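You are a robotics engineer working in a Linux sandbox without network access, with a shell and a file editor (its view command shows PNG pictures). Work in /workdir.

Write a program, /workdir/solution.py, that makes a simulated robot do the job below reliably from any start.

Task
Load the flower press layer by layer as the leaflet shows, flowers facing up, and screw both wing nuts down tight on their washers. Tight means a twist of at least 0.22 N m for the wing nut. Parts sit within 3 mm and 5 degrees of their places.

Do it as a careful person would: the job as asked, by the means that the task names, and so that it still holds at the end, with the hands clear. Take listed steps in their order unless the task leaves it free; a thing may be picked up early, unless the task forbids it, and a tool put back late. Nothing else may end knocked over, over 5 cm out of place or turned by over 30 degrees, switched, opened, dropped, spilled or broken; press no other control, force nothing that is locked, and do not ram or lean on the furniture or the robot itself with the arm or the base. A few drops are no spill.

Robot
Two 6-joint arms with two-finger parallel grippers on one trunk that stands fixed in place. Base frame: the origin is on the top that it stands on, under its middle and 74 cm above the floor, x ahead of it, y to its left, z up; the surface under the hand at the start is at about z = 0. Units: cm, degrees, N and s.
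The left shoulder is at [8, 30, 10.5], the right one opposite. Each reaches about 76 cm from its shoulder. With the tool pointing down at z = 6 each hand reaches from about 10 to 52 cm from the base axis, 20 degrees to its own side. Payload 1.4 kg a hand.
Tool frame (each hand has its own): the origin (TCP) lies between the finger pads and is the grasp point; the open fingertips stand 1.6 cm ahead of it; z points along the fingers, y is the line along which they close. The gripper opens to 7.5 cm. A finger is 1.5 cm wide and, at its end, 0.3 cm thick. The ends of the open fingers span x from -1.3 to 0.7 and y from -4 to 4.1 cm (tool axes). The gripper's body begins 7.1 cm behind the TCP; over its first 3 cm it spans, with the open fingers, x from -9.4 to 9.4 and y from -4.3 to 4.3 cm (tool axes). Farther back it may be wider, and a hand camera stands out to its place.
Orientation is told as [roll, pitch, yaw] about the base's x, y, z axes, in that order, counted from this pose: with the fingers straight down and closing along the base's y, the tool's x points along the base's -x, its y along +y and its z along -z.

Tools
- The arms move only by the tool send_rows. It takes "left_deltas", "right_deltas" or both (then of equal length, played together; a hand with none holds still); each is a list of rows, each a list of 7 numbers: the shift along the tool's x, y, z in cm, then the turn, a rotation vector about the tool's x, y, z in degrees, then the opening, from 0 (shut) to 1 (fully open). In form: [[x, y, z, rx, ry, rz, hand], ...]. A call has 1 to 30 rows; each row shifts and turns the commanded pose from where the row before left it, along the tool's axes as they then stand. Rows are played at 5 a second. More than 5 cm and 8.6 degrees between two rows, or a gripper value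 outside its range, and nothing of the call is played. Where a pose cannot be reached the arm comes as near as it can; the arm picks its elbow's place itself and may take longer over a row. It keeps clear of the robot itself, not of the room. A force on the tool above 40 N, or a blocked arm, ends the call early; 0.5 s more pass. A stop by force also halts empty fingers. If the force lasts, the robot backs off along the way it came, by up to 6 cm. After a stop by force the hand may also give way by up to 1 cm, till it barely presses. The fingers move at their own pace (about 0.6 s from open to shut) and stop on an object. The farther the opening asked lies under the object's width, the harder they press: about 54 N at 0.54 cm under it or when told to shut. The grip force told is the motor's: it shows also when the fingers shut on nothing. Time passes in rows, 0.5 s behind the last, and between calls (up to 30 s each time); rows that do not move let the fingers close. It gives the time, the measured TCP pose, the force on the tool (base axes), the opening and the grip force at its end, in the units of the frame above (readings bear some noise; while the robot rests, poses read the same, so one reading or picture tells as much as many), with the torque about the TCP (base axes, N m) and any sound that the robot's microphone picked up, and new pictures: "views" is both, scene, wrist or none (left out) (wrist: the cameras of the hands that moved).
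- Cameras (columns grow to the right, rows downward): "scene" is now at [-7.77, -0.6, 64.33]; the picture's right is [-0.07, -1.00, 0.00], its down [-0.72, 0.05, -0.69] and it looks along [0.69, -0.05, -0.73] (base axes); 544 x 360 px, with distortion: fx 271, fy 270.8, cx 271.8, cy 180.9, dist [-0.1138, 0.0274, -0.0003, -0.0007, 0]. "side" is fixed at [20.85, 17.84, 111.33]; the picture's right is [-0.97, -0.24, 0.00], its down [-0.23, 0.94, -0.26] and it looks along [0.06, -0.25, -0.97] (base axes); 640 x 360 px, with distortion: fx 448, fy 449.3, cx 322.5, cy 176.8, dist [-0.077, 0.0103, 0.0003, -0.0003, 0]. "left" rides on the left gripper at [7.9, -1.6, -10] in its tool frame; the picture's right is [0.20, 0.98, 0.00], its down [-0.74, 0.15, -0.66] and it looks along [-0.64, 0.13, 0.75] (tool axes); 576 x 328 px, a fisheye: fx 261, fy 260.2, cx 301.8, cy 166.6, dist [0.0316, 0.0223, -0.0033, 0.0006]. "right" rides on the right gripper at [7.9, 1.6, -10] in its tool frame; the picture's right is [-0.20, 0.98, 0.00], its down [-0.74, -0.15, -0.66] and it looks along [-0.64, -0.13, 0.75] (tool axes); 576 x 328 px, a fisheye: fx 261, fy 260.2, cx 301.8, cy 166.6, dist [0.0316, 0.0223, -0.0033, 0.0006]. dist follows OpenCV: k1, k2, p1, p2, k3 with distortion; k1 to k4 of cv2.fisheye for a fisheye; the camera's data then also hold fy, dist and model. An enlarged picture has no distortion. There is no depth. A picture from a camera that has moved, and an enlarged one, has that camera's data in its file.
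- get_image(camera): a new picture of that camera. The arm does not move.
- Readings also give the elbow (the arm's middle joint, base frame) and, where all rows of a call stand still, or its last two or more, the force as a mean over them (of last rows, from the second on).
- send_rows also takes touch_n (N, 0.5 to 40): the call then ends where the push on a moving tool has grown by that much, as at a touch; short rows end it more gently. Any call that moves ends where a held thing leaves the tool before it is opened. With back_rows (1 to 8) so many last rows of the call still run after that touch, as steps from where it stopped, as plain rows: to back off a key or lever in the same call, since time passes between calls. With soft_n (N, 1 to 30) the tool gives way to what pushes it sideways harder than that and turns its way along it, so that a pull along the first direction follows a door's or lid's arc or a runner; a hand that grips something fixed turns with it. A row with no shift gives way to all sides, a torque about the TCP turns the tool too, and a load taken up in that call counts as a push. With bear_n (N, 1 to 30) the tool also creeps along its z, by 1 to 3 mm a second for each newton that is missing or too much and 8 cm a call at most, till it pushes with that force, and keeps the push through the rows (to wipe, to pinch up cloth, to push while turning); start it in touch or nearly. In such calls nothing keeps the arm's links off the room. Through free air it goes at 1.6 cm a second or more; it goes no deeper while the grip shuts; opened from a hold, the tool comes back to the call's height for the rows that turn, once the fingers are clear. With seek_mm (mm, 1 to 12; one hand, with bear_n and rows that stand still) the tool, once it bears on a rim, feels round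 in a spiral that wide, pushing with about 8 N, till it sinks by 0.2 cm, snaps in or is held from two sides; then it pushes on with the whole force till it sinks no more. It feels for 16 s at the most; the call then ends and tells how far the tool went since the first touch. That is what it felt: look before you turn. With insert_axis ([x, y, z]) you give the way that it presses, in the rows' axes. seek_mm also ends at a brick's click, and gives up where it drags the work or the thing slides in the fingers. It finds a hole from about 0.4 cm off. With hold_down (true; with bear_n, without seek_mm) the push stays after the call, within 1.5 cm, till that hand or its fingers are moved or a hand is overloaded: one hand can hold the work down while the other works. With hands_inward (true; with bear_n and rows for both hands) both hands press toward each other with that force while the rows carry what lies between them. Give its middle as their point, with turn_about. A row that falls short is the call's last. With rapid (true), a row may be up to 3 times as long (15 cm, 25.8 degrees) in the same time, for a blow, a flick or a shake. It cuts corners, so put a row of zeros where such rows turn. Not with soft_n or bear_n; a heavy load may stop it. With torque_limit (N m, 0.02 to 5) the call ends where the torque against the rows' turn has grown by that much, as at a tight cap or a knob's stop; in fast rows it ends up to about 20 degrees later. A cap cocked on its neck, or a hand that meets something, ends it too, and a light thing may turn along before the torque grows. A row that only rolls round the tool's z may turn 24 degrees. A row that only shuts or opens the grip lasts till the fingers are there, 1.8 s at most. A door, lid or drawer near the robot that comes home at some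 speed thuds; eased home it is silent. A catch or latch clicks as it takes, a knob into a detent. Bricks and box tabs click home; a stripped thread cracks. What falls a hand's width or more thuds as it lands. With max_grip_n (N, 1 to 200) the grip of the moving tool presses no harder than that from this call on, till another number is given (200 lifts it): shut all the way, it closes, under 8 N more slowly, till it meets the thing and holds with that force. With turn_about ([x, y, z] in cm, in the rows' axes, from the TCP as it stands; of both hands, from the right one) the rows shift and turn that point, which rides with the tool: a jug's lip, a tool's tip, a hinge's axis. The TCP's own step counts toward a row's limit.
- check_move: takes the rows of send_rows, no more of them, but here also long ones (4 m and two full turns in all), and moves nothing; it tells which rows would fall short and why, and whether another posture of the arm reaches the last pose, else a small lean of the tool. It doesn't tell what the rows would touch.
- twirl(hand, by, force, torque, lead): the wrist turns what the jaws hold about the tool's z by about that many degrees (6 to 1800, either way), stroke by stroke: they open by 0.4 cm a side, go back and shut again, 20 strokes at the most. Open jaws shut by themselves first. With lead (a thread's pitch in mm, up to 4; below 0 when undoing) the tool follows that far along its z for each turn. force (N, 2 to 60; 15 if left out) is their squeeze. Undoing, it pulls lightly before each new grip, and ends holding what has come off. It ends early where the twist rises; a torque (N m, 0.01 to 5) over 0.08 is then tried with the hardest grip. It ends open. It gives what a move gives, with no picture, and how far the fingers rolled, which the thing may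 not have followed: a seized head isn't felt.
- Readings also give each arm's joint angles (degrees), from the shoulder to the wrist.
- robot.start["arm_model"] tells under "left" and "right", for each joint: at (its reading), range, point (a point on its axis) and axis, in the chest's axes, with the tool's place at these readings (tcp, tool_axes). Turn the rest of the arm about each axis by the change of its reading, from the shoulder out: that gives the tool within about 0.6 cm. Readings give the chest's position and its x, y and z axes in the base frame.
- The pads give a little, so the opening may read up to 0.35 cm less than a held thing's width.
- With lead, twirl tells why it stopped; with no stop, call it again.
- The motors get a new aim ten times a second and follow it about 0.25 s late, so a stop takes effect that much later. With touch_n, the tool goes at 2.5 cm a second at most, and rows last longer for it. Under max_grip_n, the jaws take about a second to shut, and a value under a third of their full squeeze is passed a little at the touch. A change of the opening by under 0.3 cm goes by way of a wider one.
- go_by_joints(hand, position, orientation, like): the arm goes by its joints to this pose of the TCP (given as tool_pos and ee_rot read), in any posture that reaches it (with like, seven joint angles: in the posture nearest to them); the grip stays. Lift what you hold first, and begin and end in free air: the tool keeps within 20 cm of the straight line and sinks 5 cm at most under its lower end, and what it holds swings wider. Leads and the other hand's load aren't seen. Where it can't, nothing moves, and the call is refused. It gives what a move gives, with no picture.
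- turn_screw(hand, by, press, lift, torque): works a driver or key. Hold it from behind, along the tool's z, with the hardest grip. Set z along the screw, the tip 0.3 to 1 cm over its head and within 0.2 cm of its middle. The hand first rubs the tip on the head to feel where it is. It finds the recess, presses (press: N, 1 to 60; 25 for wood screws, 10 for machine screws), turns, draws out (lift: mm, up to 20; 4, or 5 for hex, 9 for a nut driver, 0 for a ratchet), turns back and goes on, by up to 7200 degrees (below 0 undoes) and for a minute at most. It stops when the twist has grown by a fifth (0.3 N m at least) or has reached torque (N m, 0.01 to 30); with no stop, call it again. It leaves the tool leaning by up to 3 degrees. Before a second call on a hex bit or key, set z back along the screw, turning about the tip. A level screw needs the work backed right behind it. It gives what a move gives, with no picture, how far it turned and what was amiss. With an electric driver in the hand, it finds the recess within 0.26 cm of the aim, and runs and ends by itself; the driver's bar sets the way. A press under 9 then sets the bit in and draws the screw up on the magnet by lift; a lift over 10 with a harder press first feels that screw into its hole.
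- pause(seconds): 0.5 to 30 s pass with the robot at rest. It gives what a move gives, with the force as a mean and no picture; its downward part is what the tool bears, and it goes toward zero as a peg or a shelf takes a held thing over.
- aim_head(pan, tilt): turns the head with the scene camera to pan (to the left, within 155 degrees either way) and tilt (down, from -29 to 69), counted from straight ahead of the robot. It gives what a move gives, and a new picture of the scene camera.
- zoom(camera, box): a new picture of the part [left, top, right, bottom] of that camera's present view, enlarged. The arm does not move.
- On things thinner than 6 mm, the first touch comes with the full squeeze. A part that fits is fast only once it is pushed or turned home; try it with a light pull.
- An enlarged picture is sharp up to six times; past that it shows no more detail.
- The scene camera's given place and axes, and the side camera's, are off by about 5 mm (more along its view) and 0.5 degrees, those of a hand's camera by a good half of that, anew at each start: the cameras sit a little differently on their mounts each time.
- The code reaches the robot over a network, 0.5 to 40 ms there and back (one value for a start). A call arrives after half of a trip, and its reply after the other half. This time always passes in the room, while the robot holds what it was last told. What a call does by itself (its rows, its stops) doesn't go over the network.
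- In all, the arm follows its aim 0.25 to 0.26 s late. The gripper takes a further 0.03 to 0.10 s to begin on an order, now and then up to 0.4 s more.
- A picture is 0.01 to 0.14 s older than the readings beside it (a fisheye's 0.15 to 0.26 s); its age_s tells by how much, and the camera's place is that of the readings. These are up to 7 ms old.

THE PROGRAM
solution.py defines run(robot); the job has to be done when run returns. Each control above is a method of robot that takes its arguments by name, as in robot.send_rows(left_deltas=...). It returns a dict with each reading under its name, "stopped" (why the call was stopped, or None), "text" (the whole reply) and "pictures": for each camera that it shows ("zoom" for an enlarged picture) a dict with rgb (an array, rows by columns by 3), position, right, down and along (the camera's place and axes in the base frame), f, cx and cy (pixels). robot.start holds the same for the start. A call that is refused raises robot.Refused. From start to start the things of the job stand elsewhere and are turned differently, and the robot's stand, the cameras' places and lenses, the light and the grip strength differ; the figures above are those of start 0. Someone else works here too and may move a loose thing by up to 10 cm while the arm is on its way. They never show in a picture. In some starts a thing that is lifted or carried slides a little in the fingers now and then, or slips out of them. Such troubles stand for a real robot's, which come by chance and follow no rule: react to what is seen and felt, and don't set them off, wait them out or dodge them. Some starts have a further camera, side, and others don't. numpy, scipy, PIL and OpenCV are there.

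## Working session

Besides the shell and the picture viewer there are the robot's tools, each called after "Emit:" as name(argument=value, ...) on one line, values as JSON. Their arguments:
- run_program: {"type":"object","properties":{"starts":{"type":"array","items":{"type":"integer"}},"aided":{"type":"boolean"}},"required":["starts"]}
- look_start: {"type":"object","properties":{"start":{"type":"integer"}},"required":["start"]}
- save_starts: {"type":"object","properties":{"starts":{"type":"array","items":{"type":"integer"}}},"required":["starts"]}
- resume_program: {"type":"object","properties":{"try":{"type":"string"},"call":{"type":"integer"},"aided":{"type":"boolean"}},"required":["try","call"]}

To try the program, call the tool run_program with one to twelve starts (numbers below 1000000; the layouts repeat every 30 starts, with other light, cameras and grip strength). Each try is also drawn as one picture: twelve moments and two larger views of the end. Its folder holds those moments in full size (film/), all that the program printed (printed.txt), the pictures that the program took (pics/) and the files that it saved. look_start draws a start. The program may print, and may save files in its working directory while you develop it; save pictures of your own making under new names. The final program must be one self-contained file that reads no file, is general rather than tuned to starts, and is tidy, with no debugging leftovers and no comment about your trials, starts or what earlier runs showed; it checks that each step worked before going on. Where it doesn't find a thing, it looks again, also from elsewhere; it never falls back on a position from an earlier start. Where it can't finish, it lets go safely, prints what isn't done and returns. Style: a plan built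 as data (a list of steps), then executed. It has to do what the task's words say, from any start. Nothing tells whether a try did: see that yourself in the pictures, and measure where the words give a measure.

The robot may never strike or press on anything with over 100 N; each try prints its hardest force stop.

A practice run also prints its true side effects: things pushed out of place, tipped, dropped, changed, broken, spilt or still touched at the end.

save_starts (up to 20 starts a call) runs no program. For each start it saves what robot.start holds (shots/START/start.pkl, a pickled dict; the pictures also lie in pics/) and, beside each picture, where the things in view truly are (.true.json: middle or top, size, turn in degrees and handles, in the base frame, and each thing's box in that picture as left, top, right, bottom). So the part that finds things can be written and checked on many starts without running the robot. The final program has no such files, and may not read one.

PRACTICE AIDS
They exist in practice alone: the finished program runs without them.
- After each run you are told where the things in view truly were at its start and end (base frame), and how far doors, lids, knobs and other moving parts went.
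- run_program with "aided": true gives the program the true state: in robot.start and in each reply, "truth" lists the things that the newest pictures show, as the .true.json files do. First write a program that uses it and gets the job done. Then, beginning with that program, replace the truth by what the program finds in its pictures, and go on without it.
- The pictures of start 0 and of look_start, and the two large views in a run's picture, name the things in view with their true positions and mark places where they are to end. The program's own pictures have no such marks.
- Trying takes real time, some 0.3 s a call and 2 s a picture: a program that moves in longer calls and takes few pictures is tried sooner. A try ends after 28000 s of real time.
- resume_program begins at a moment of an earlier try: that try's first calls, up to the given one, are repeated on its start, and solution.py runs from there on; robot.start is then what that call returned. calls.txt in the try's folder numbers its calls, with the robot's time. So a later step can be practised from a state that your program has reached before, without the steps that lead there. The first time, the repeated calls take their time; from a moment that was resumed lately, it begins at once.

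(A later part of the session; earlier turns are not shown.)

View /workdir/tmp/m0.png

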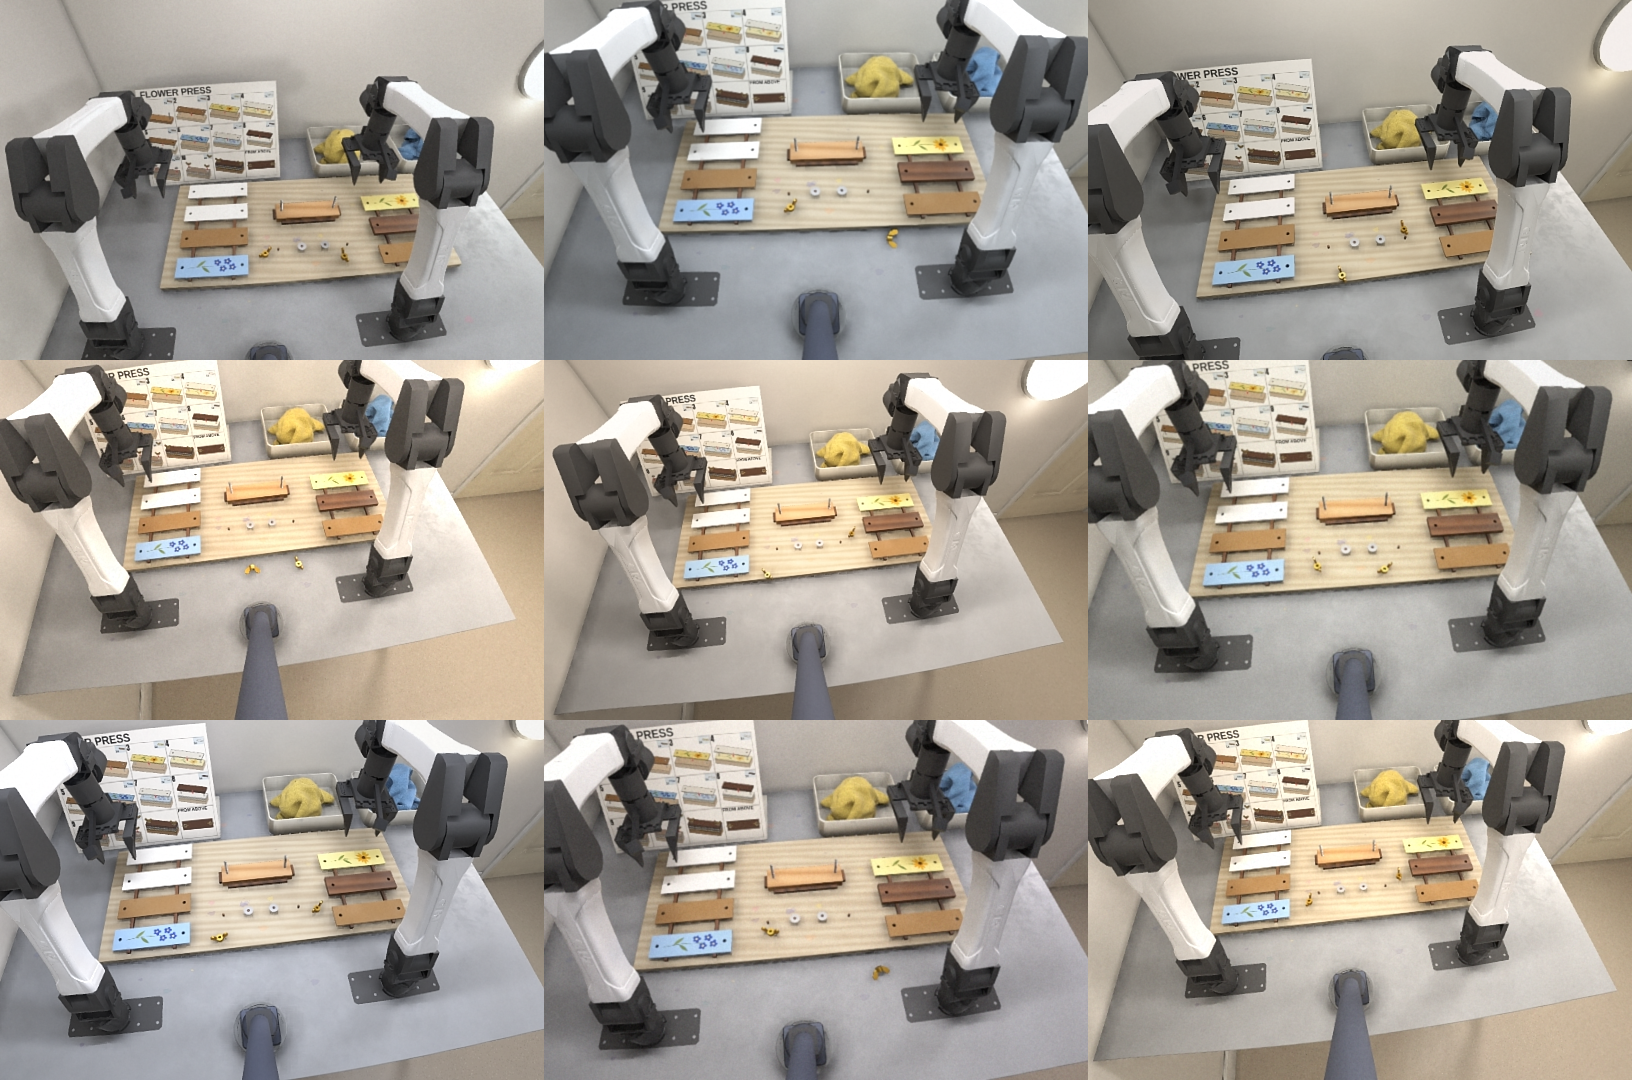

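```bash
cd /workdir; cat > tmp/sum2.py <<'E'
import pickle, json, glob, numpy as np, cv2
for s in range(30):
    th={}
    for f in glob.glob(f'shots/{s}/pics/*.true.json'):
        for t in json.load(open(f))['things']:
            th[(t['name'],tuple(t['centre']))]=t
    L=list(th.values())
    b=[t for t in L if t['name']=='press base'][0]
    c=np.array(b['centre'])
    sig=sorted((t['name'][:9],round(t['centre'][0]-c[0],1),round(t['centre'][1]-c[1],1),t['yaw']) for t in L if t['name'] in('white blotter','press card','press plate','press washer','blue flower sheet','yellow flower sheet','drawing board'))
    if s==0: sig0=sig; print(sig)
    lf=[t for t in L if 'leaflet' in t['name']]
    print(s,b['centre'],b['yaw'],sig==sig0,[(t['centre'],t['yaw'],t['tilt']) for t in L if t['name']=='wing nut'],lf[0]['centre'], lf[0]['yaw'],sorted(set(t['name'] for t in L)-{'white blotter','press card','press plate','press washer','blue flower sheet','yellow flower sheet','drawing board','wing nut','press base','flower press leaflet','washing basket','yellow painting shirt'}))
E
python3 tmp/sum2.py
```

```text
[('blue flow', np.float64(-15.0), np.float64(25.5), -90.0), ('drawing b', np.float64(-3.0), np.float64(0.0), -90.0), ('press car', np.float64(-15.0), np.float64(-25.5), -90.0), ('press car', np.float64(-6.8), np.float64(25.5), -90.0), ('press pla', np.float64(-6.8), np.float64(-25.5), -90.0), ('press was', np.float64(-11.0), np.float64(-3.0), -90.0), ('press was', np.float64(-11.0), np.float64(3.0), -90.0), ('white blo', np.float64(1.4), np.float64(25.5), -90.0), ('white blo', np.float64(9.6), np.float64(25.5), -90.0), ('yellow fl', np.float64(1.4), np.float64(-25.5), -90.0)]
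0 [37.5, -13.0, 5.1] -90.0 True [([25.3, -0.6, 2.9], -54.0, 0), ([23.0, -20.3, 2.9], 9.0, 0)] [62.7, 14.3, 13.3] -88.0 []
1 [37.5, -3.0, 5.1] -90.0 True [([22.8, 5.5, 2.9], 138.0, 0), ([15.5, -16.1, 0.7], -9.0, 90)] [63.0, 27.0, 13.3] -90.0 []
2 [37.5, -8.0, 5.1] -90.0 True [([19.0, -1.4, 2.9], 16.0, 0), ([28.6, -17.1, 2.9], -171.0, 0)] [63.0, 22.0, 13.3] -90.0 []
3 [37.5, -3.0, 5.1] -90.0 True [([14.3, 0.8, 0.7], -87.0, 90), ([14.2, -11.3, 1.1], -159.0, 0)] [63.2, 25.0, 13.3] -90.0 []
4 [37.5, -3.0, 5.1] -90.0 True [([18.6, 8.8, 2.9], -139.0, 0), ([28.7, -15.6, 2.9], -40.0, 0)] [63.2, 27.7, 13.3] -90.0 []
5 [37.5, -3.0, 5.1] -90.0 True [([22.9, 6.4, 2.9], 24.0, 0), ([21.0, -8.1, 2.9], -61.0, 0)] [63.0, 27.0, 13.3] -90.0 []
6 [37.5, -3.0, 5.1] -90.0 True [([20.5, 7.0, 2.9], 102.0, 0), ([25.3, -16.2, 2.9], 130.0, 0)] [63.0, 27.0, 13.3] -90.0 []
7 [37.5, -3.0, 5.1] -90.0 True [([23.9, 5.4, 2.9], 73.0, 0), ([13.3, -16.6, 0.6], 113.0, 116)] [63.0, 27.0, 13.3] -90.0 []
8 [37.5, -3.0, 5.1] -90.0 True [([24.0, 8.6, 2.9], 161.0, 0), ([29.0, -16.2, 2.9], -4.0, 0)] [62.3, 25.3, 13.3] -90.0 []
9 [37.5, -3.0, 5.1] -90.0 True [([26.5, 6.0, 2.9], 0.0, 0), ([18.3, -15.4, 2.9], 51.0, 0)] [62.7, 29.4, 13.3] -91.0 []
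10 [37.5, -3.0, 5.1] -90.0 True [([21.6, 5.6, 2.9], -44.0, 0), ([23.8, -11.2, 2.9], -93.0, 0)] [63.0, 27.0, 13.3] -90.0 []
11 [37.5, -3.0, 5.1] -90.0 True [([14.0, 8.9, 0.6], 87.0, 116), ([20.7, -12.2, 2.9], 106.0, 0)] [62.5, 29.8, 13.3] -90.0 []
12 [37.5, -3.0, 5.1] -90.0 True [([14.4, 11.9, 0.6], -136.0, 116), ([22.8, -10.8, 2.9], -159.0, 0)] [63.0, 27.0, 13.3] -90.0 []
13 [37.5, -3.0, 5.1] -90.0 True [([23.8, 5.1, 2.9], 116.0, 0), ([12.9, -14.3, 0.6], 123.0, 116)] [63.0, 27.0, 13.3] -90.0 []
14 [37.5, -3.0, 5.1] -90.0 True [([18.2, 6.4, 2.9], 163.0, 0), ([13.6, -8.9, 1.1], 173.0, 0)] [63.0, 27.0, 13.3] -90.0 []
15 [37.5, 7.0, 5.1] -90.0 True [([15.1, 16.1, 1.1], 123.0, 0), ([13.3, 2.5, 1.1], -146.0, 0)] [62.8, 36.6, 13.3] -90.0 ['blue painting shirt']
16 [37.5, -3.0, 5.1] -90.0 True [([28.7, 8.6, 2.9], -7.0, 0), ([27.8, -16.2, 2.9], 122.0, 0)] [63.0, 27.0, 13.3] -90.0 []
17 [37.5, -3.0, 5.1] -90.0 True [([19.7, 7.8, 2.9], -12.0, 0), ([20.7, -12.5, 2.9], -5.0, 0)] [63.1, 26.8, 13.3] -90.0 []
18 [37.5, -3.0, 5.1] -90.0 True [([18.5, 2.1, 2.9], -132.0, 0), ([12.6, -13.4, 1.1], -103.0, 0)] [63.0, 27.0, 13.3] -90.0 []
19 [37.5, -13.0, 5.1] -90.0 True [([21.3, -2.6, 2.9], 73.0, 0), ([17.3, -17.6, 1.2], -115.0, 61)] [63.0, 17.0, 13.3] -90.0 []
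20 [37.5, -3.0, 5.1] -90.0 True [([15.5, 4.6, 0.7], 131.0, 90), ([19.7, -12.3, 2.9], 71.0, 0)] [63.1, 27.3, 13.3] -90.0 []
21 [37.5, -3.0, 5.1] -90.0 True [([26.6, 9.9, 2.9], -157.0, 0), ([15.4, -14.7, 1.1], 83.0, 0)] [62.9, 28.9, 13.3] -91.0 []
22 [37.5, -3.0, 5.1] -90.0 True [([16.0, 8.0, 1.1], -114.0, 0), ([19.5, -9.9, 2.9], -74.0, 0)] [63.0, 27.0, 13.3] -90.0 []
23 [37.5, -3.0, 5.1] -90.0 True [([20.4, 10.5, 2.9], -13.0, 0), ([21.1, -12.4, 2.9], 38.0, 0)] [63.0, 27.0, 13.3] -90.0 []
24 [37.5, -3.0, 5.1] -90.0 True [([19.9, 9.2, 2.9], -16.0, 0), ([15.6, -12.4, 1.1], -27.0, 0)] [62.8, 27.8, 13.3] -89.0 []
25 [32.5, -8.0, 5.1] -90.0 True [([11.1, -1.6, 1.1], -56.0, 0), ([15.7, -17.1, 2.9], -54.0, 0)] [57.3, 22.4, 13.3] -90.0 []
26 [37.5, -3.0, 5.1] -90.0 True [([28.4, 10.8, 2.9], 159.0, 0), ([21.8, -16.7, 2.9], 156.0, 0)] [62.6, 27.5, 13.3] -89.0 []
27 [37.5, -3.0, 5.1] -90.0 True [([15.8, 7.7, 1.1], 32.0, 0), ([13.9, -14.5, 1.1], 168.0, 0)] [62.9, 29.0, 13.3] -90.0 []
28 [37.5, -3.0, 5.1] -90.0 True [([21.7, 10.1, 2.9], -158.0, 0), ([23.2, -12.9, 2.9], 56.0, 0)] [62.5, 21.8, 13.3] -89.0 []
29 [37.5, -3.0, 5.1] -90.0 True [([16.8, 5.1, 1.1], 102.0, 0), ([20.7, -7.7, 2.9], 15.0, 0)] [62.5, 24.3, 13.3] -91.0 []
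```

```bash
cd /workdir; cat > solution.py <<'E'
import numpy as np
def run(robot):
    print([m for m in dir(robot) if not m.startswith('_')])
    r=robot.aim_head(pan=10,tilt=40)
    print(r['text'])
    p=r['pictures']['scene']
    def proj(p,X):
        d=np.array(X,float)-p['position']; x=d@p['right']/(d@p['along']); y=d@p['down']/(d@p['along'])
        r2=x*x+y*y; k=1+p['dist'][0]*r2+p['dist'][1]*r2*r2
        return p['cx']+p['f']*x*k,p['cy']+p['fy']*y*k
    r=robot.send_rows(left_deltas=[[3,3,0,0,0,0,1]]*5)
    print(r['text'])
    def z(X,w,cam='scene',p=p):
        u,v=proj(p,X)
        r=robot.zoom(camera=cam,box=[int(u-w),int(v-w*.66),int(u+w),int(v+w*.66)])
        q=r['pictures']['zoom']; print(r['text'],{a:(b if a!='rgb' else b.shape) for a,b in q.items()})
    z([62.7,14.3,13.3],85)
    for dy in(-10,10):
        for dz in (-6,6):
            z([62.7+dz*.7,14.3+dy,13.3+dz],45)
    z([37.5,-13,4],45)
    z([25,-13,3],45)
    z([25,-3,3],25)
E
```

```text
(no output)
```

Emit:
run_program(starts=[0], aided=true)

```text
start 0: the program ran to its end; ended at 3 s after 10 calls; force stops 0; side effects: none; picture: runs/003_start0/film.png
truly, at the start (base frame, cm): press card middle [30.7, 12.5, 2.8], turned -90.0 degrees; yellow flower sheet middle [38.9, -38.5, 2.8], turned -90.0 degrees; white blotter middle [38.9, 12.5, 2.8], turned -90.0 degrees; press card middle [22.5, -38.5, 2.8], turned -90.0 degrees; blue flower sheet middle [22.5, 12.5, 2.8], turned -90.0 degrees; white blotter middle [47.1, 12.5, 2.8], turned -90.0 degrees; press plate middle [30.7, -38.5, 3.2], turned -90.0 degrees; press washer middle [26.5, -10.0, 2.9], turned -90.0 degrees; press washer middle [26.5, -16.0, 2.9], turned -90.0 degrees; wing nut middle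 [25.3, -0.6, 2.9], turned -54.0 degrees; wing nut middle [23.0, -20.3, 2.9], turned 9.0 degrees; press base middle [37.5, -13.0, 5.1], turned -90.0 degrees; drawing board middle [34.5, -13.0, 1.5], turned -90.0 degrees; yellow painting shirt middle [62.1, -28.9, 3.8], its own corners (two of the hem, then the upper outer ends) [[64.4, -25.9, 0.5], [63.4, -31.7, 0.5], [65.3, -38.4, 0.5], [57.8, -23.9, 0.5]], the middle of its top edge [61.7, -32.4, 6.4], 18% lying open; washing basket middle [62.7, -30.0, 3.0], turned -90.0 degrees; flower press leaflet middle [62.7, 14.3, 13.3], turned -88.0 degrees
truly, at the end (base frame, cm): press card middle [30.7, 12.5, 2.8], turned -90.0 degrees; yellow flower sheet middle [38.9, -38.5, 2.8], turned -90.0 degrees; white blotter middle [38.9, 12.5, 2.8], turned -90.0 degrees; press card middle [22.5, -38.5, 2.8], turned -90.0 degrees; blue flower sheet middle [22.5, 12.5, 2.8], turned -90.0 degrees; white blotter middle [47.1, 12.5, 2.8], turned -90.0 degrees; press plate middle [30.7, -38.5, 3.2], turned -90.0 degrees; press washer middle [26.5, -10.0, 2.9], turned -90.0 degrees; press washer middle [26.5, -16.0, 2.9], turned -90.0 degrees; wing nut middle [25.3, -0.6, 2.9], turned -54.0 degrees; wing nut middle [23.0, -20.3, 2.9], turned 9.0 degrees; press base middle [37.5, -13.0, 5.1], turned -90.0 degrees; drawing board middle [34.5, -13.0, 1.5], turned -90.0 degrees; yellow painting shirt middle [62.1, -28.9, 3.8], its own corners (two of the hem, then the upper outer ends) [[64.4, -25.9, 0.5], [63.4, -31.7, 0.5], [65.3, -38.4, 0.5], [57.8, -23.9, 0.5]], the middle of its top edge [61.7, -32.4, 6.4], 18% lying open; washing basket middle [62.7, -30.0, 3.0], turned -90.0 degrees; washing basket middle [62.7, -59.0, 3.0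], turned -90.0 degrees
ar: 1
stopped in row 5 (left hand): the arm was blocked; the commanded pose is now the measured one
3.11 times; it has an f, cx and cy of its own {'position': array([-7.36,  1.52, 65.31]), 'right': array([ 0.1737, -0.9848,  0.    ]), 'down': array([-0.6318, -0.1115, -0.7671]), 'along': array([ 0.7554,  0.1333, -0.6416]), 'f': 843.8, 'cx': 277.5, 'cy': 237.9, 'age_s': 0.103, 'rgb': (358, 544, 3)}
5.98 times; it has an f, cx and cy of its own {'position': array([-7.36,  1.52, 65.31]), 'right': array([ 0.1737, -0.9848,  0.    ]), 'down': array([-0.6318, -0.1115, -0.7671]), 'along': array([ 0.7554,  0.1333, -0.6416]), 'f': 1621.9, 'cx': 112.9, 'cy': 132.8, 'age_s': 0.09, 'rgb': (358, 544, 3)}
5.86 times; it has an f, cx and cy of its own {'position': array([-7.36,  1.52, 65.31]), 'right': array([ 0.1737, -0.9848,  0.    ]), 'down': array([-0.6318, -0.1115, -0.7671]), 'along': array([ 0.7554,  0.1332, -0.6416]), 'f': 1588.3, 'cx': 85.4, 'cy': 404.7, 'age_s': 0.11, 'rgb': (358, 544, 3)}
5.98 times; it has an f, cx and cy of its own {'position': array([-7.36,  1.52, 65.31]), 'right': array([ 0.1737, -0.9848,  0.    ]), 'down': array([-0.6318, -0.1114, -0.7671]), 'along': array([ 0.7554,  0.1332, -0.6416]), 'f': 1621.9, 'cx': 476.6, 'cy': 175.3, 'age_s': 0.106, 'rgb': (358, 544, 3)}
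5.95 times; it has an f, cx and cy of its own {'position': array([-7.36,  1.52, 65.31]), 'right': array([ 0.1737, -0.9848,  0.    ]), 'down': array([-0.6318, -0.1114, -0.7671]), 'along': array([ 0.7554,  0.1332, -0.6416]), 'f': 1612.6, 'cx': 452.2, 'cy': 441.0, 'age_s': 0.093, 'rgb': (358, 544, 3)}
5.56 times; it has an f, cx and cy of its own {'position': array([-7.36,  1.52, 65.31]), 'right': array([ 0.1737, -0.9848,  0.    ]), 'down': array([-0.6318, -0.1114, -0.7671]), 'along': array([ 0.7554,  0.1332, -0.6416]), 'f': 1506.6, 'cx': -201.7, 'cy': -252.5, 'age_s': 0.113, 'rgb': (358, 544, 3)}
5.34 times; it has an f, cx and cy of its own {'position': array([-7.36,  1.52, 65.31]), 'right': array([ 0.1737, -0.9848,  0.    ]), 'down': array([-0.6318, -0.1114, -0.7671]), 'along': array([ 0.7554,  0.1332, -0.6416]), 'f': 1446.7, 'cx': -196.1, 'cy': -494.7, 'age_s': 0.1, 'rgb': (358, 544, 3)}
9.93 times; it has an f, cx and cy of its own {'position': array([-7.36,  1.52, 65.31]), 'right': array([ 0.1737, -0.9848,  0.    ]), 'down': array([-0.6318, -0.1114, -0.7671]), 'along': array([ 0.7554,  0.1332, -0.6416]), 'f': 2690.5, 'cx': -150.5, 'cy': -990.3, 'age_s': 0.087, 'rgb': (358, 544, 3)}
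```

```bash
cd /workdir; ls -R runs/003_start0; cat runs/003_start0/printed.txt | head -60; cat runs/003_start0/calls.txt
```

```text
runs/003_start0:
calls.txt
film
film.png
pics
printed.txt
solution.py

runs/003_start0/film:
00_0s.png
01_0s.png
02_0s.png
03_1s.png
04_1s.png
05_1s.png
06_1s.png
07_1s.png
08_1s.png
09_3s.png
10_3s.png
11_3s.png

runs/003_start0/pics:
000_left.json
000_left.png
000_right.json
000_right.png
000_scene.json
000_scene.png
000_side.json
000_side.png
001_scene.json
001_scene.png
003_zoom.json
003_zoom.png
004_zoom.json
004_zoom.png
005_zoom.json
005_zoom.png
006_zoom.json
006_zoom.png
007_zoom.json
007_zoom.png
008_zoom.json
008_zoom.png
009_zoom.json
009_zoom.png
010_zoom.json
010_zoom.png
['Refused', 'start']
clock: 1.2
left_tool_pos: [39.81, 29.3, 11.4]
left_ee_rot: [-0.9, 0.4, 0.3]
left_ft_force: [-0.1, 0.1, 0.4]
left_torque: [0.01, 0.01, -0.01]
left_finger_gap: 7.5
left_gripper_force: 0.0
left_joint angles: [0.6, 25.0, 0.0, 76.5, 78.8, 89.1, 0.9]
left_elbow: [19.19, 29.9, 34.39]
right_tool_pos: [39.83, -29.36, 12.21]
right_ee_rot: [0.7, 1.0, -0.5]
right_ft_force: [0.7, 0.5, 0.0]
right_torque: [0.0, 0.0, 0.01]
right_finger_gap: 7.5
right_gripper_force: 0.0
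right_joint angles: [0.6, 25.8, 0.0, 73.7, 81.5, 89.2, 1.1]
right_elbow: [19.5, -29.92, 34.32]
chest position: [-0.02, 0.01, 10.52]
chest axes: [[1.0, 0.0, 0.0], [0.0, 1.0, 0.0], [0.0, 0.0, 1.0]]
head pan, tilt: [10.0, 39.9]
clock: 3.0
left_tool_pos: [25.6, 42.8, 11.22]
left_ee_rot: [-1.0, 1.8, 2.0]
left_ft_force: [-1.4, 0.2, -0.6]
left_torque: [-0.02, 0.01, 0.0]
left_finger_gap: 7.5
left_gripper_force: 0.1
left_joint angles: [-28.4, 2.1, 0.0, 105.7, 74.3, 89.9, -26.4]
left_elbow: [8.6, 31.4, 36.91]
right_tool_pos: [39.83, -29.34, 12.21]
right_ee_rot: [0.8, 1.0, -0.5]
right_ft_force: [0.3, 0.2, 0.6]
right_torque: [-0.01, -0.01, 0.02]
right_finger_gap: 7.5
right_gripper_force: 0.0
right_joint angles: [0.6, 25.8, 0.0, 73.7, 81.5, 89.2, 1.1]
right_elbow: [19.5, -29.92, 34.32]
left joints allow a turn about the tool's z of: [90.0, -150.0]
the left forearm leant on something, up to 11 N
chest position: [-0.02, 0.01, 10.52]
chest axes: [[1.0, 0.0001, 0.0], [-0.0001, 1.0, 0.0], [0.0, 0.0, 1.0]]
head pan, tilt: [10.0, 39.9]
stops so far: 1
stopped in row 5 (left hand): the arm was blocked; the commanded pose is now the measured one
3.11 times; it has an f, cx and cy of its own {'position': array([-7.36,  1.52, 65.31]), 'right': array([ 0.1737, -0.9848,  0.    ]), 'down': array([-0.6318, -0.1115, -0.7671]), 'along': array([ 0.7554,  0.1333, -0.6416]), 'f': 843.8, 'cx': 277.5, 'cy': 237.9, 'age_s': 0.103, 'rgb': (358, 544, 3)}
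5.98 times; it has an f, cx and cy of its own {'position': array([-7.36,  1.52, 65.31]), 'right': array([ 0.1737, -0.9848,  0.    ]), 'down': array([-0.6318, -0.1115, -0.7671]), 'along': array([ 0.7554,  0.1333, -0.6416]), 'f': 1621.9, 'cx': 112.9, 'cy': 132.8, 'age_s': 0.09, 'rgb': (358, 544, 3)}
5.86 times; it has an f, cx and cy of its own {'position': array([-7.36,  1.52, 65.31]), 'right': array([ 0.1737, -0.9848,  0.    ]), 'down': array([-0.6318, -0.1115, -0.7671]), 'along': array([ 0.7554,  0.1332, -0.6416]), 'f': 1588.3, 'cx': 85.4, 'cy': 404.7, 'age_s': 0.11, 'rgb': (358, 544, 3)}
5.98 times; it has an f, cx and cy of its own {'position': array([-7.36,  1.52, 65.31]), 'right': array([ 0.1737, -0.9848,  0.    ]), 'down': array([-0.6318, -0.1114, -0.7671]), 'along': array([ 0.7554,  0.1332, -0.6416]), 'f': 1621.9, 'cx': 476.6, 'cy': 175.3, 'age_s': 0.106, 'rgb': (358, 544, 3)}
5.95 times; it has an f, cx and cy of its own {'position': array([-7.36,  1.52, 65.31]), 'right': array([ 0.1737, -0.9848,  0.    ]), 'down': array([-0.6318, -0.1114, -0.7671]), 'along': array([ 0.7554,  0.1332, -0.6416]), 'f': 1612.6, 'cx': 452.2, 'cy': 441.0, 'age_s': 0.093, 'rgb': (358, 544, 3)}
5.56 times; it has an f, cx and cy of its own {'position': array([-7.36,  1.52, 65.31]), 'right': array([ 0.1737, -0.9848,  0.    ]), 'down': array([-0.6318, -0.1114, -0.7671]), 'along': array([ 0.7554,  0.1332, -0.6416]), 'f': 1506.6, 'cx': -201.7, 'cy': -252.5, 'age_s': 0.113, 'rgb': (358, 544, 3)}
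5.34 times; it has an f, cx and cy of its own {'position': array([-7.36,  1.52, 65.31]), 'right': array([ 0.1737, -0.9848,  0.    ]), 'down': array([-0.6318, -0.1114, -0.7671]), 'along': array([ 0.7554,  0.1332, -0.6416]), 'f': 1446.7, 'cx': -196.1, 'cy': -494.7, 'age_s': 0.1, 'rgb': (358, 544, 3)}
9.93 times; it has an f, cx and cy of its own {'position': array([-7.36,  1.52, 65.31]), 'right': array([ 0.1737, -0.9848,  0.    ]), 'down': array([-0.6318, -0.1114, -0.7671]), 'along': array([ 0.7554,  0.1332, -0.6416]), 'f': 2690.5, 'cx': -150.5, 'cy': -990.3, 'age_s': 0.087, 'rgb': (358, 544, 3)}
1 1.2 s aim_head
2 3.0 s send_rows
3 3.1 s zoom
4 3.1 s zoom
5 3.1 s zoom
6 3.1 s zoom
7 3.2 s zoom
8 3.2 s zoom
9 3.2 s zoom
10 3.2 s zoom
```

View /workdir/runs/003_start0/film.png

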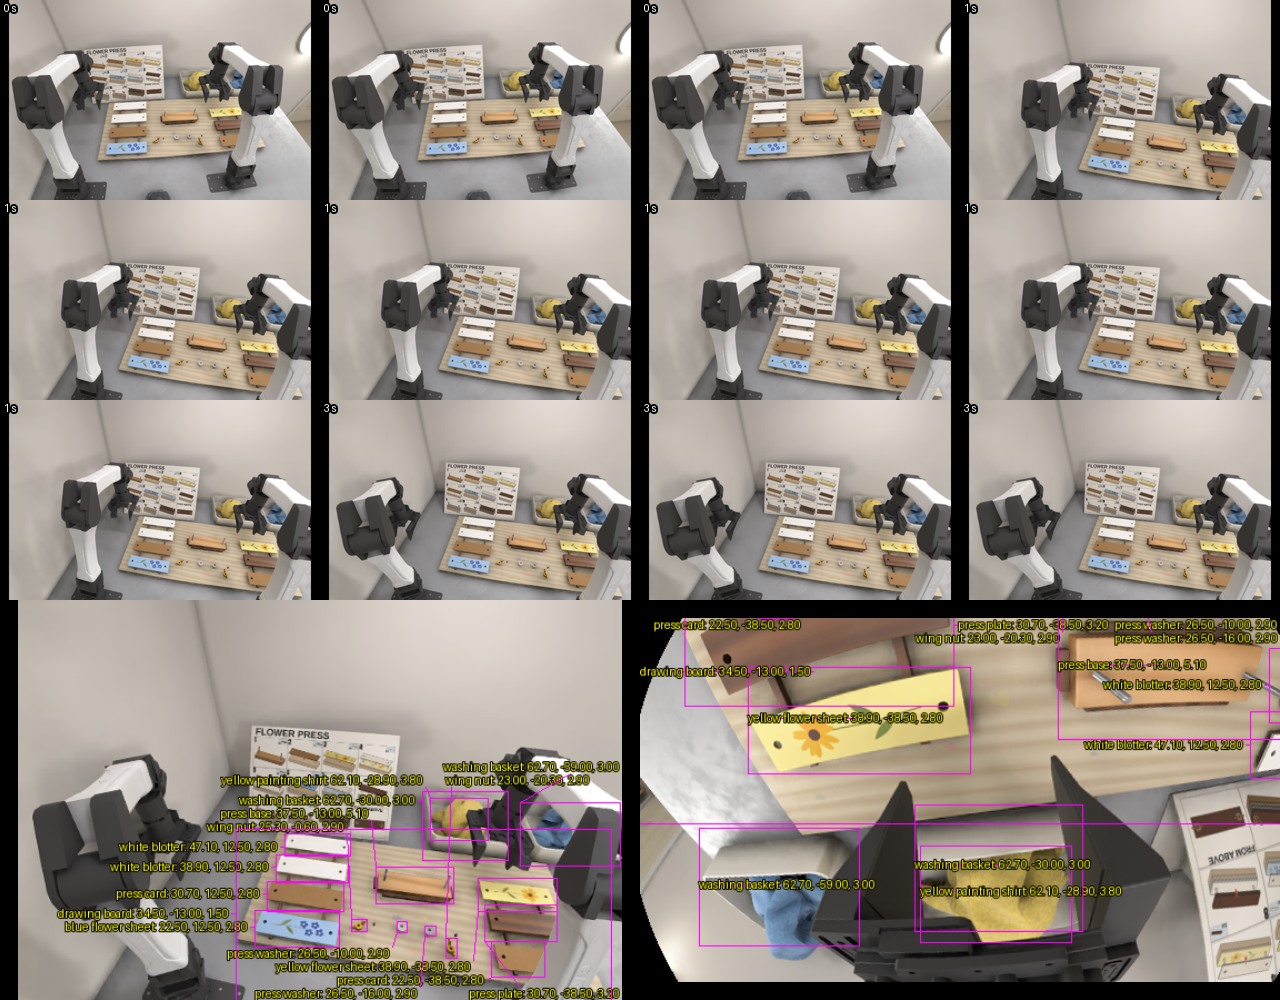

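```bash
cd /workdir; cat > tmp/mont.py <<'E'
import sys, cv2, numpy as np
# usage: mont.py out cols scale files...
out,cols,sc=sys.argv[1],int(sys.argv[2]),float(sys.argv[3])
ims=[cv2.imread(f) for f in sys.argv[4:]]
ims=[cv2.resize(i,None,fx=sc,fy=sc,interpolation=cv2.INTER_CUBIC if sc>1 else cv2.INTER_AREA) for i in ims]
h=max(i.shape[0] for i in ims); w=max(i.shape[1] for i in ims)
rows=(len(ims)+cols-1)//cols
M=np.zeros((rows*h,cols*w,3),np.uint8)
for k,(i,f) in enumerate(zip(ims,sys.argv[4:])):
    M[k//cols*h:k//cols*h+i.shape[0],k%cols*w:k%cols*w+i.shape[1]]=i
    cv2.putText(M,f.split('/')[-1][:-4],(k%cols*w+3,k//cols*h+13),0,.45,(0,0,255),1)
cv2.imwrite(out,M)
E
P=runs/003_start0/pics; python3 tmp/mont.py tmp/a.png 2 1.6 $P/007_zoom.png $P/005_zoom.png $P/006_zoom.png $P/004_zoom.png; python3 tmp/mont.py tmp/b.png 2 1.4 $P/003_zoom.png $P/008_zoom.png $P/009_zoom.png $P/010_zoom.png
```

```text
(no output)
```

View /workdir/tmp/a.png

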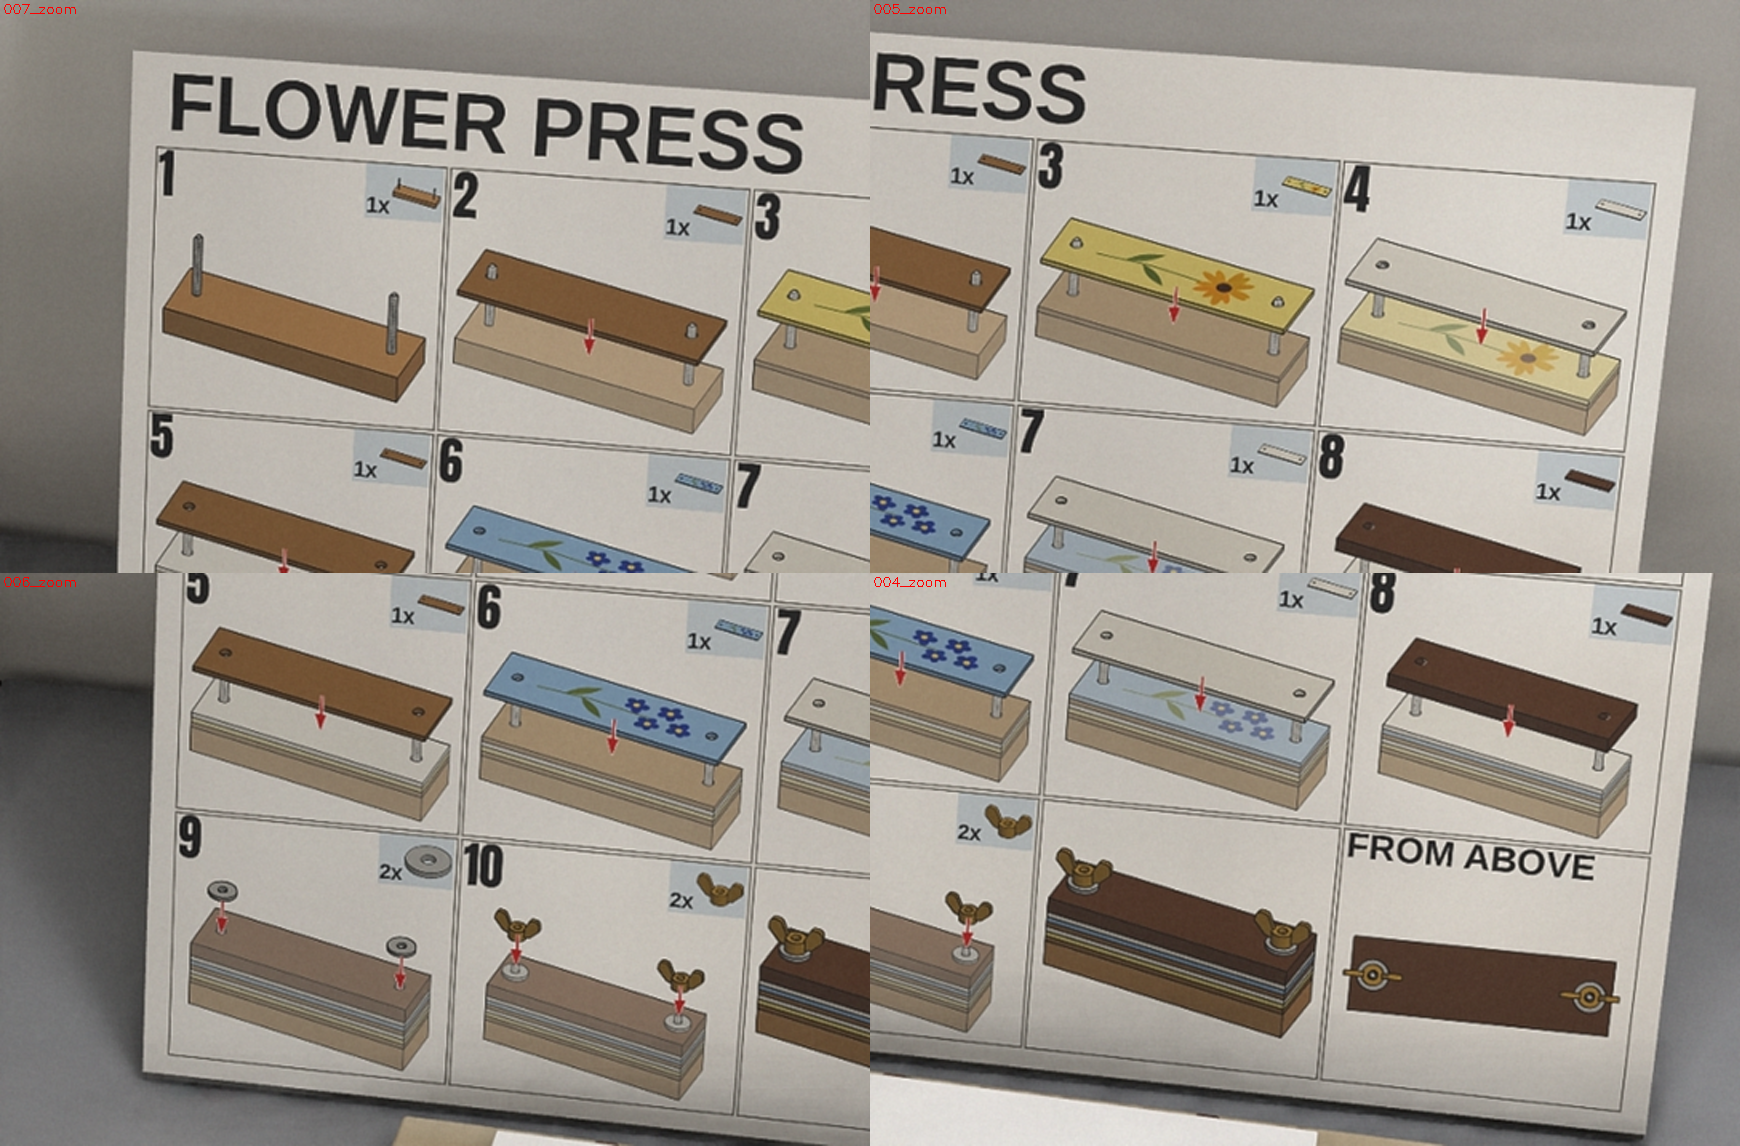

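View /workdir/tmp/b.png

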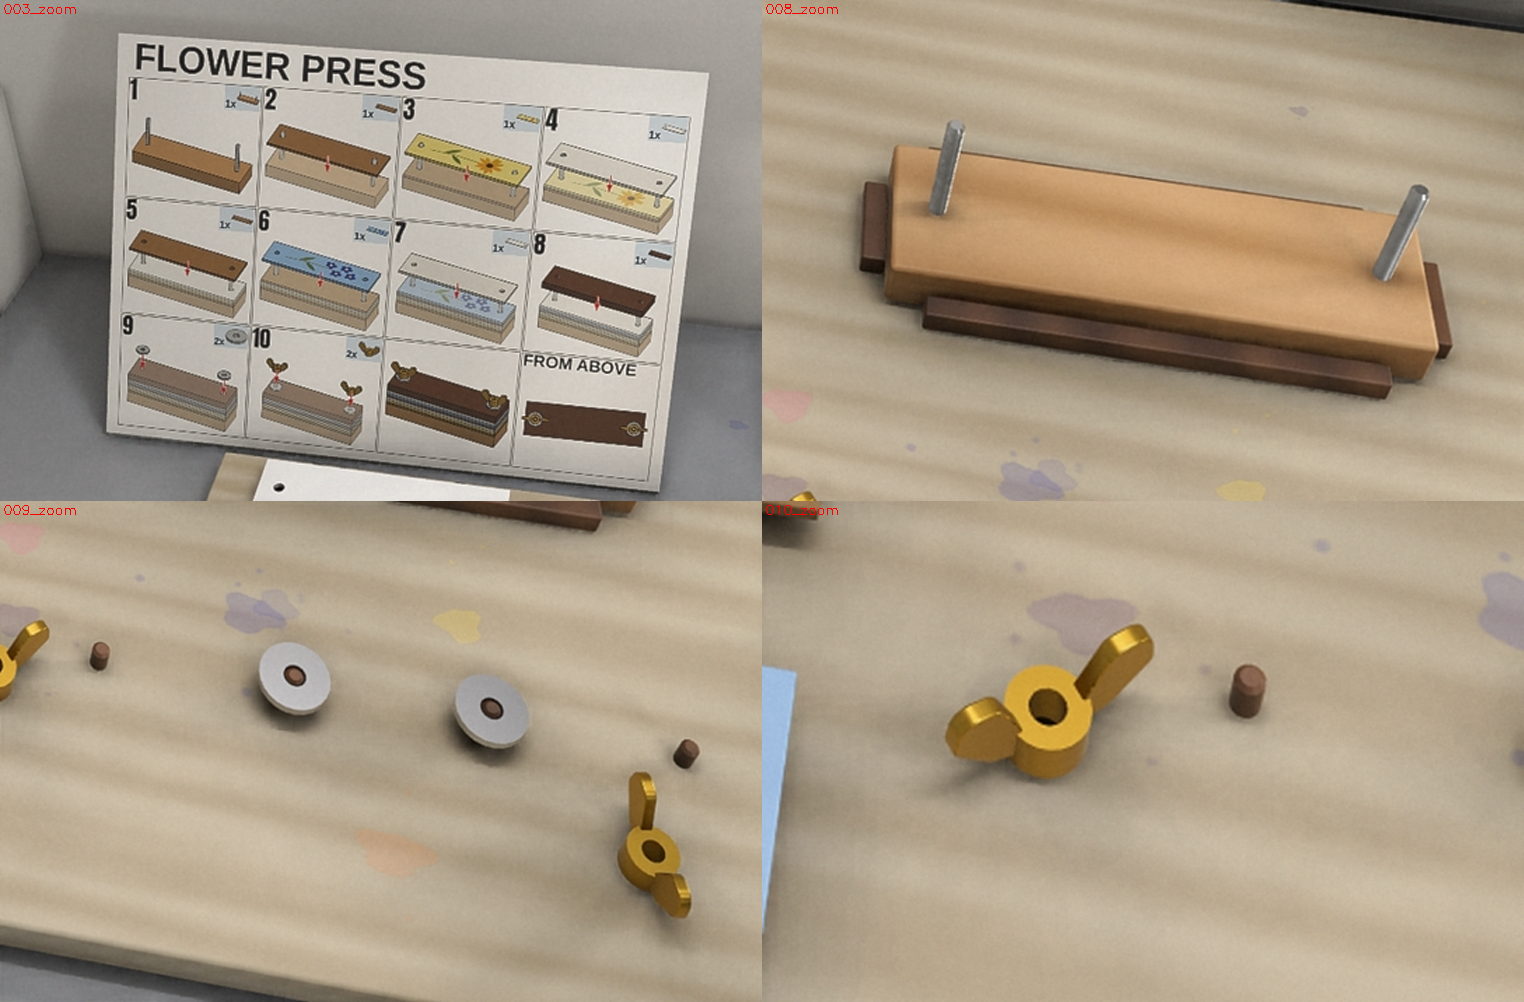

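```bash
cd /workdir; mkdir -p dev; cat > dev/core0.py <<'E'
import numpy as np, cv2, pickle, time
from scipy.spatial.transform import Rotation as Rot
np.set_printoptions(precision=2,suppress=True,linewidth=200)
R0=np.diag([-1.,1,-1])
def rv(v): return Rot.from_rotvec(np.asarray(v,float),degrees=True).as_matrix()
def tov(R): return Rot.from_matrix(R).as_rotvec(degrees=True)
def rpy(r,p,y): return Rot.from_euler('xyz',[r,p,y],degrees=True).as_matrix()@R0
class Arm:
    def __init__(s,robot,side):
        s.robot,s.side=robot,side; s.take(robot.start); s.cp,s.cR=s.p.copy(),s.R.copy(); s.g=1.
    def take(s,r):
        s.r=r; s.p=np.array(r[s.side+'_tool_pos']); s.R=rpy(*r[s.side+'_ee_rot']); s.q=np.array(r[s.side+'_joint angles']); s.F=np.array(r[s.side+'_ft_force']); s.gap=r[s.side+'_finger_gap']
    def rows(s,p,R,g,step=3,turn=7,hold=0):
        d=p-s.cp; w=tov(s.cR.T@R); n=max(1,int(np.ceil(max(np.linalg.norm(d)/step,np.linalg.norm(w)/turn))))
        out=[]
        for i in range(n):
            Ri=s.cR@rv(w*i/n); out.append([*(Ri.T@d/n),*(w/n),g])
        out+=[[0,0,0,0,0,0,g]]*hold
        return [[float(x) for x in r] for r in out]
    def cmd(s,p,R,g=None,step=3,turn=7,hold=0,**kw):
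        if g is not None: s.g=g
        p=np.asarray(p,float); rows=s.rows(p,R,s.g,step,turn,hold)
        for i in range(0,len(rows),30):
            r=s.robot.send_rows(**{s.side+'_deltas':rows[i:i+30]},**kw); s.take(r)
            if r['stopped']:
                print('STOP',r['stopped']); s.cp,s.cR=s.p.copy(),s.R.copy(); return r
        s.cp,s.cR=p.copy(),R.copy(); return r
    def go(s,p,R,n=2,**kw):
        p=np.asarray(p,float); r=s.cmd(p,R,**kw)
        for i in range(n):
            r=s.cmd(s.cp+p-s.p,R@s.R.T@s.cR)
        return r
E
cat > dev/e1.py <<'E'
def run(robot):
    A=Arm(robot,'right')
    r=robot.check_move(right_deltas=[[0,0,0,0,0,0,1],[-100,0,0,0,0,0,1]]); print({k:v for k,v in r.items() if k!='pictures'})
    log=[]
    def snap(tag,zoom=None):
        r=robot.get_image(camera='right'); log.append((tag,A.r,r['pictures']['right'],r.get('truth')))
        if len(log)==1: print({k:v for k,v in r.items() if k not in('pictures','truth')})
    def show(t): print(t,'t=%.1f'%A.r['clock'],'cmd',A.cp,'err',A.p-A.cp,'rot',tov(A.R@A.cR.T),'q',A.q,'F',A.F)
    R=rpy(0,0,90)
    A.cmd([37.5,-22,14],R); show('a'); print(A.r['text'])
    A.cmd([37.5,-13,12],R); show('b'); 
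    for i in range(3): A.cmd(A.cp,A.cR); show('rest')
    snap('b')
    for box in ([200,0,392,110],[200,100,392,210],[200,180,392,290]):
        r=robot.zoom(camera='right',box=box); log.append(('zoom',A.r,r['pictures']['zoom'],None))
    for ax in range(3):
        for sg in (1,-1):
            for i in range(8):
                d=np.zeros(3); d[ax]=.1*sg
                p0=A.p.copy(); A.cmd(A.cp+d,A.cR); print(ax,sg,'moved',A.p-p0,'err',A.p-A.cp,'rot',tov(A.R@A.cR.T),A.q)
            snap(f'{ax}{sg}')
    pickle.dump(log,open('log.pkl','wb'))
E
cat dev/core0.py dev/e1.py > solution.py
```

```text
(no output)
```

Emit:
run_program(starts=[0], aided=true)

```text
start 0: the program ran to its end; ended at 42 s after 64 calls; force stops 0; side effects: none; picture: runs/004_start0/film.png
truly, at the start (base frame, cm): press card middle [30.7, 12.5, 2.8], turned -90.0 degrees; yellow flower sheet middle [38.9, -38.5, 2.8], turned -90.0 degrees; white blotter middle [38.9, 12.5, 2.8], turned -90.0 degrees; press card middle [22.5, -38.5, 2.8], turned -90.0 degrees; blue flower sheet middle [22.5, 12.5, 2.8], turned -90.0 degrees; white blotter middle [47.1, 12.5, 2.8], turned -90.0 degrees; press plate middle [30.7, -38.5, 3.2], turned -90.0 degrees; press washer middle [26.5, -10.0, 2.9], turned -90.0 degrees; press washer middle [26.5, -16.0, 2.9], turned -90.0 degrees; wing nut middle [25.3, -0.6, 2.9], turned -54.0 degrees; wing nut middle [23.0, -20.3, 2.9], turned 9.0 degrees; press base middle [37.5, -13.0, 5.1], turned -90.0 degrees; drawing board middle [34.5, -13.0, 1.5], turned -90.0 degrees; yellow painting shirt middle [62.1, -28.9, 3.8], its own corners (two of the hem, then the upper outer ends) [[64.4, -25.9, 0.5], [63.4, -31.7, 0.5], [65.3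, -38.4, 0.5], [57.8, -23.9, 0.5]], the middle of its top edge [61.7, -32.4, 6.4], 18% lying open; washing basket middle [62.7, -30.0, 3.0], turned -90.0 degrees; flower press leaflet middle [62.7, 14.3, 13.3], turned -88.0 degrees
truly, at the end (base frame, cm): press card middle [30.7, 12.5, 2.8], turned -90.0 degrees; yellow flower sheet middle [38.9, -38.5, 2.8], turned -90.0 degrees; white blotter middle [38.9, 12.5, 2.8], turned -90.0 degrees; press card middle [22.5, -38.5, 2.8], turned -90.0 degrees; blue flower sheet middle [22.5, 12.5, 2.8], turned -90.0 degrees; white blotter middle [47.1, 12.5, 2.8], turned -90.0 degrees; press plate middle [30.7, -38.5, 3.2], turned -90.0 degrees; press washer middle [26.5, -10.0, 2.9], turned -90.0 degrees; press washer middle [26.5, -16.0, 2.9], turned -90.0 degrees; wing nut middle [25.3, -0.6, 2.9], turned -54.0 degrees; wing nut middle [23.0, -20.3, 2.9], turned 9.0 degrees; press base middle [37.5, -13.0, 5.1], turned -90.0 degrees; drawing board middle [34.5, -13.0, 1.5], turned -90.0 degrees; flower press leaflet middle [62.7, 14.3, 13.3], turned -88.0 degrees; yellow painting shirt middle [62.1, -28.9, 3.8], its own corners (two of the hem, then the upper outer ends) [[64.4, -25.9, 0.5], [63.4, -31.7, 0.5], [65.3, -38.4, 0.5], [57.8, -23.9, 0.5]], the middle of its top edge [61.7, -32.4, 6.4], 18% lying open; washing basket middle [62.7, -30.0, 3.0], turned -90.0 degrees
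-0.02 -0.03] rot [0.4 0.6 0.4] [ 34.7  25.    0.   75.1  80.2  89.3 -55.7]
1 -1 moved [ 0.02 -0.04  0.  ] err [-0.11  0.04 -0.03] rot [0.4 0.6 0.4] [ 34.6  25.    0.   75.1  80.2  89.3 -55.8]
1 -1 moved [-0.01 -0.01  0.02] err [-0.12  0.13 -0.01] rot [0.4 0.6 0.3] [ 34.6  25.    0.   75.1  80.2  89.3 -55.8]
1 -1 moved [ 0.03 -0.05  0.  ] err [-0.09  0.18 -0.01] rot [0.4 0.6 0.2] [ 34.5  25.    0.   75.1  80.2  89.3 -55.8]
1 -1 moved [ 0.03 -0.03  0.  ] err [-0.06  0.25 -0.01] rot [0.4 0.6 0.2] [ 34.4  25.    0.   75.1  80.2  89.3 -55.8]
1 -1 moved [ 0.01 -0.02  0.  ] err [-0.05  0.33 -0.01] rot [0.4 0.6 0.1] [ 34.4  25.    0.   75.1  80.2  89.3 -55.8]
2 1 moved [ 0.   -0.01  0.  ] err [-0.05  0.32 -0.11] rot [0.4 0.6 0.1] [ 34.3  25.    0.   75.1  80.2  89.3 -55.8]
2 1 moved [0. 0. 0.] err [-0.05  0.32 -0.21] rot [0.4 0.6 0.1] [ 34.3  25.    0.   75.1  80.2  89.3 -55.8]
2 1 moved [-0.01  0.    0.01] err [-0.06  0.32 -0.3 ] rot [0.4 0.6 0.1] [ 34.4  25.    0.   75.1  80.2  89.3 -55.8]
2 1 moved [-0.01 -0.01  0.01] err [-0.07  0.31 -0.39] rot [0.4 0.6 0.1] [ 34.3  25.    0.   75.1  80.2  89.3 -55.8]
2 1 moved [ 0.   -0.01  0.  ] err [-0.07  0.3  -0.49] rot [0.4 0.7 0.1] [ 34.3  25.    0.   75.1  80.3  89.3 -55.8]
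2 1 moved [-0.06 -0.05  0.01] err [-0.13  0.25 -0.58] rot [0.3 0.7 0.1] [ 34.3  25.    0.   75.1  80.4  89.3 -55.8]
2 1 moved [-0.05 -0.06  0.01] err [-0.18  0.19 -0.67] rot [0.2 0.9 0.1] [ 34.3  25.    0.   75.1  80.6  89.3 -55.8]
2 1 moved [-0.04 -0.04  0.02] err [-0.22  0.15 -0.75] rot [0.1 1.  0.1] [ 34.3  25.    0.   75.1  80.8  89.3 -55.8]
2 -1 moved [0.01 0.   0.01] err [-0.21  0.15 -0.64] rot [0.1 1.  0.1] [ 34.3  25.    0.   75.   80.8  89.3 -55.8]
2 -1 moved [0.   0.02 0.01] err [-0.21  0.17 -0.53] rot [0.1 1.  0.1] [ 34.3  25.    0.   75.   80.8  89.3 -55.8]
2 -1 moved [0.03 0.   0.  ] err [-0.18  0.17 -0.43] rot [0.1 1.  0.1] [ 34.3  25.    0.   75.   80.7  89.3 -55.8]
2 -1 moved [0.01 0.   0.  ] err [-0.17  0.17 -0.33] rot [0.2 0.9 0.1] [ 34.3  25.    0.   75.   80.7  89.3 -55.8]
2 -1 moved [-0.02  0.02 -0.01] err [-0.19  0.19 -0.24] rot [0.2 0.9 0.1] [ 34.3  25.    0.   75.   80.7  89.3 -55.8]
2 -1 moved [-0.01  0.01  0.  ] err [-0.2   0.2  -0.14] rot [0.2 0.9 0.1] [ 34.3  24.9   0.   75.   80.7  89.3 -55.8]
2 -1 moved [ 0.    0.   -0.01] err [-0.2   0.2  -0.05] rot [0.2 0.9 0.1] [ 34.3  24.9   0.   75.1  80.7  89.3 -55.8]
2 -1 moved [0.02 0.01 0.  ] err [-0.18  0.21  0.05] rot [0.2 0.8 0.1] [ 34.3  24.9   0.   75.1  80.6  89.4 -55.8]
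```

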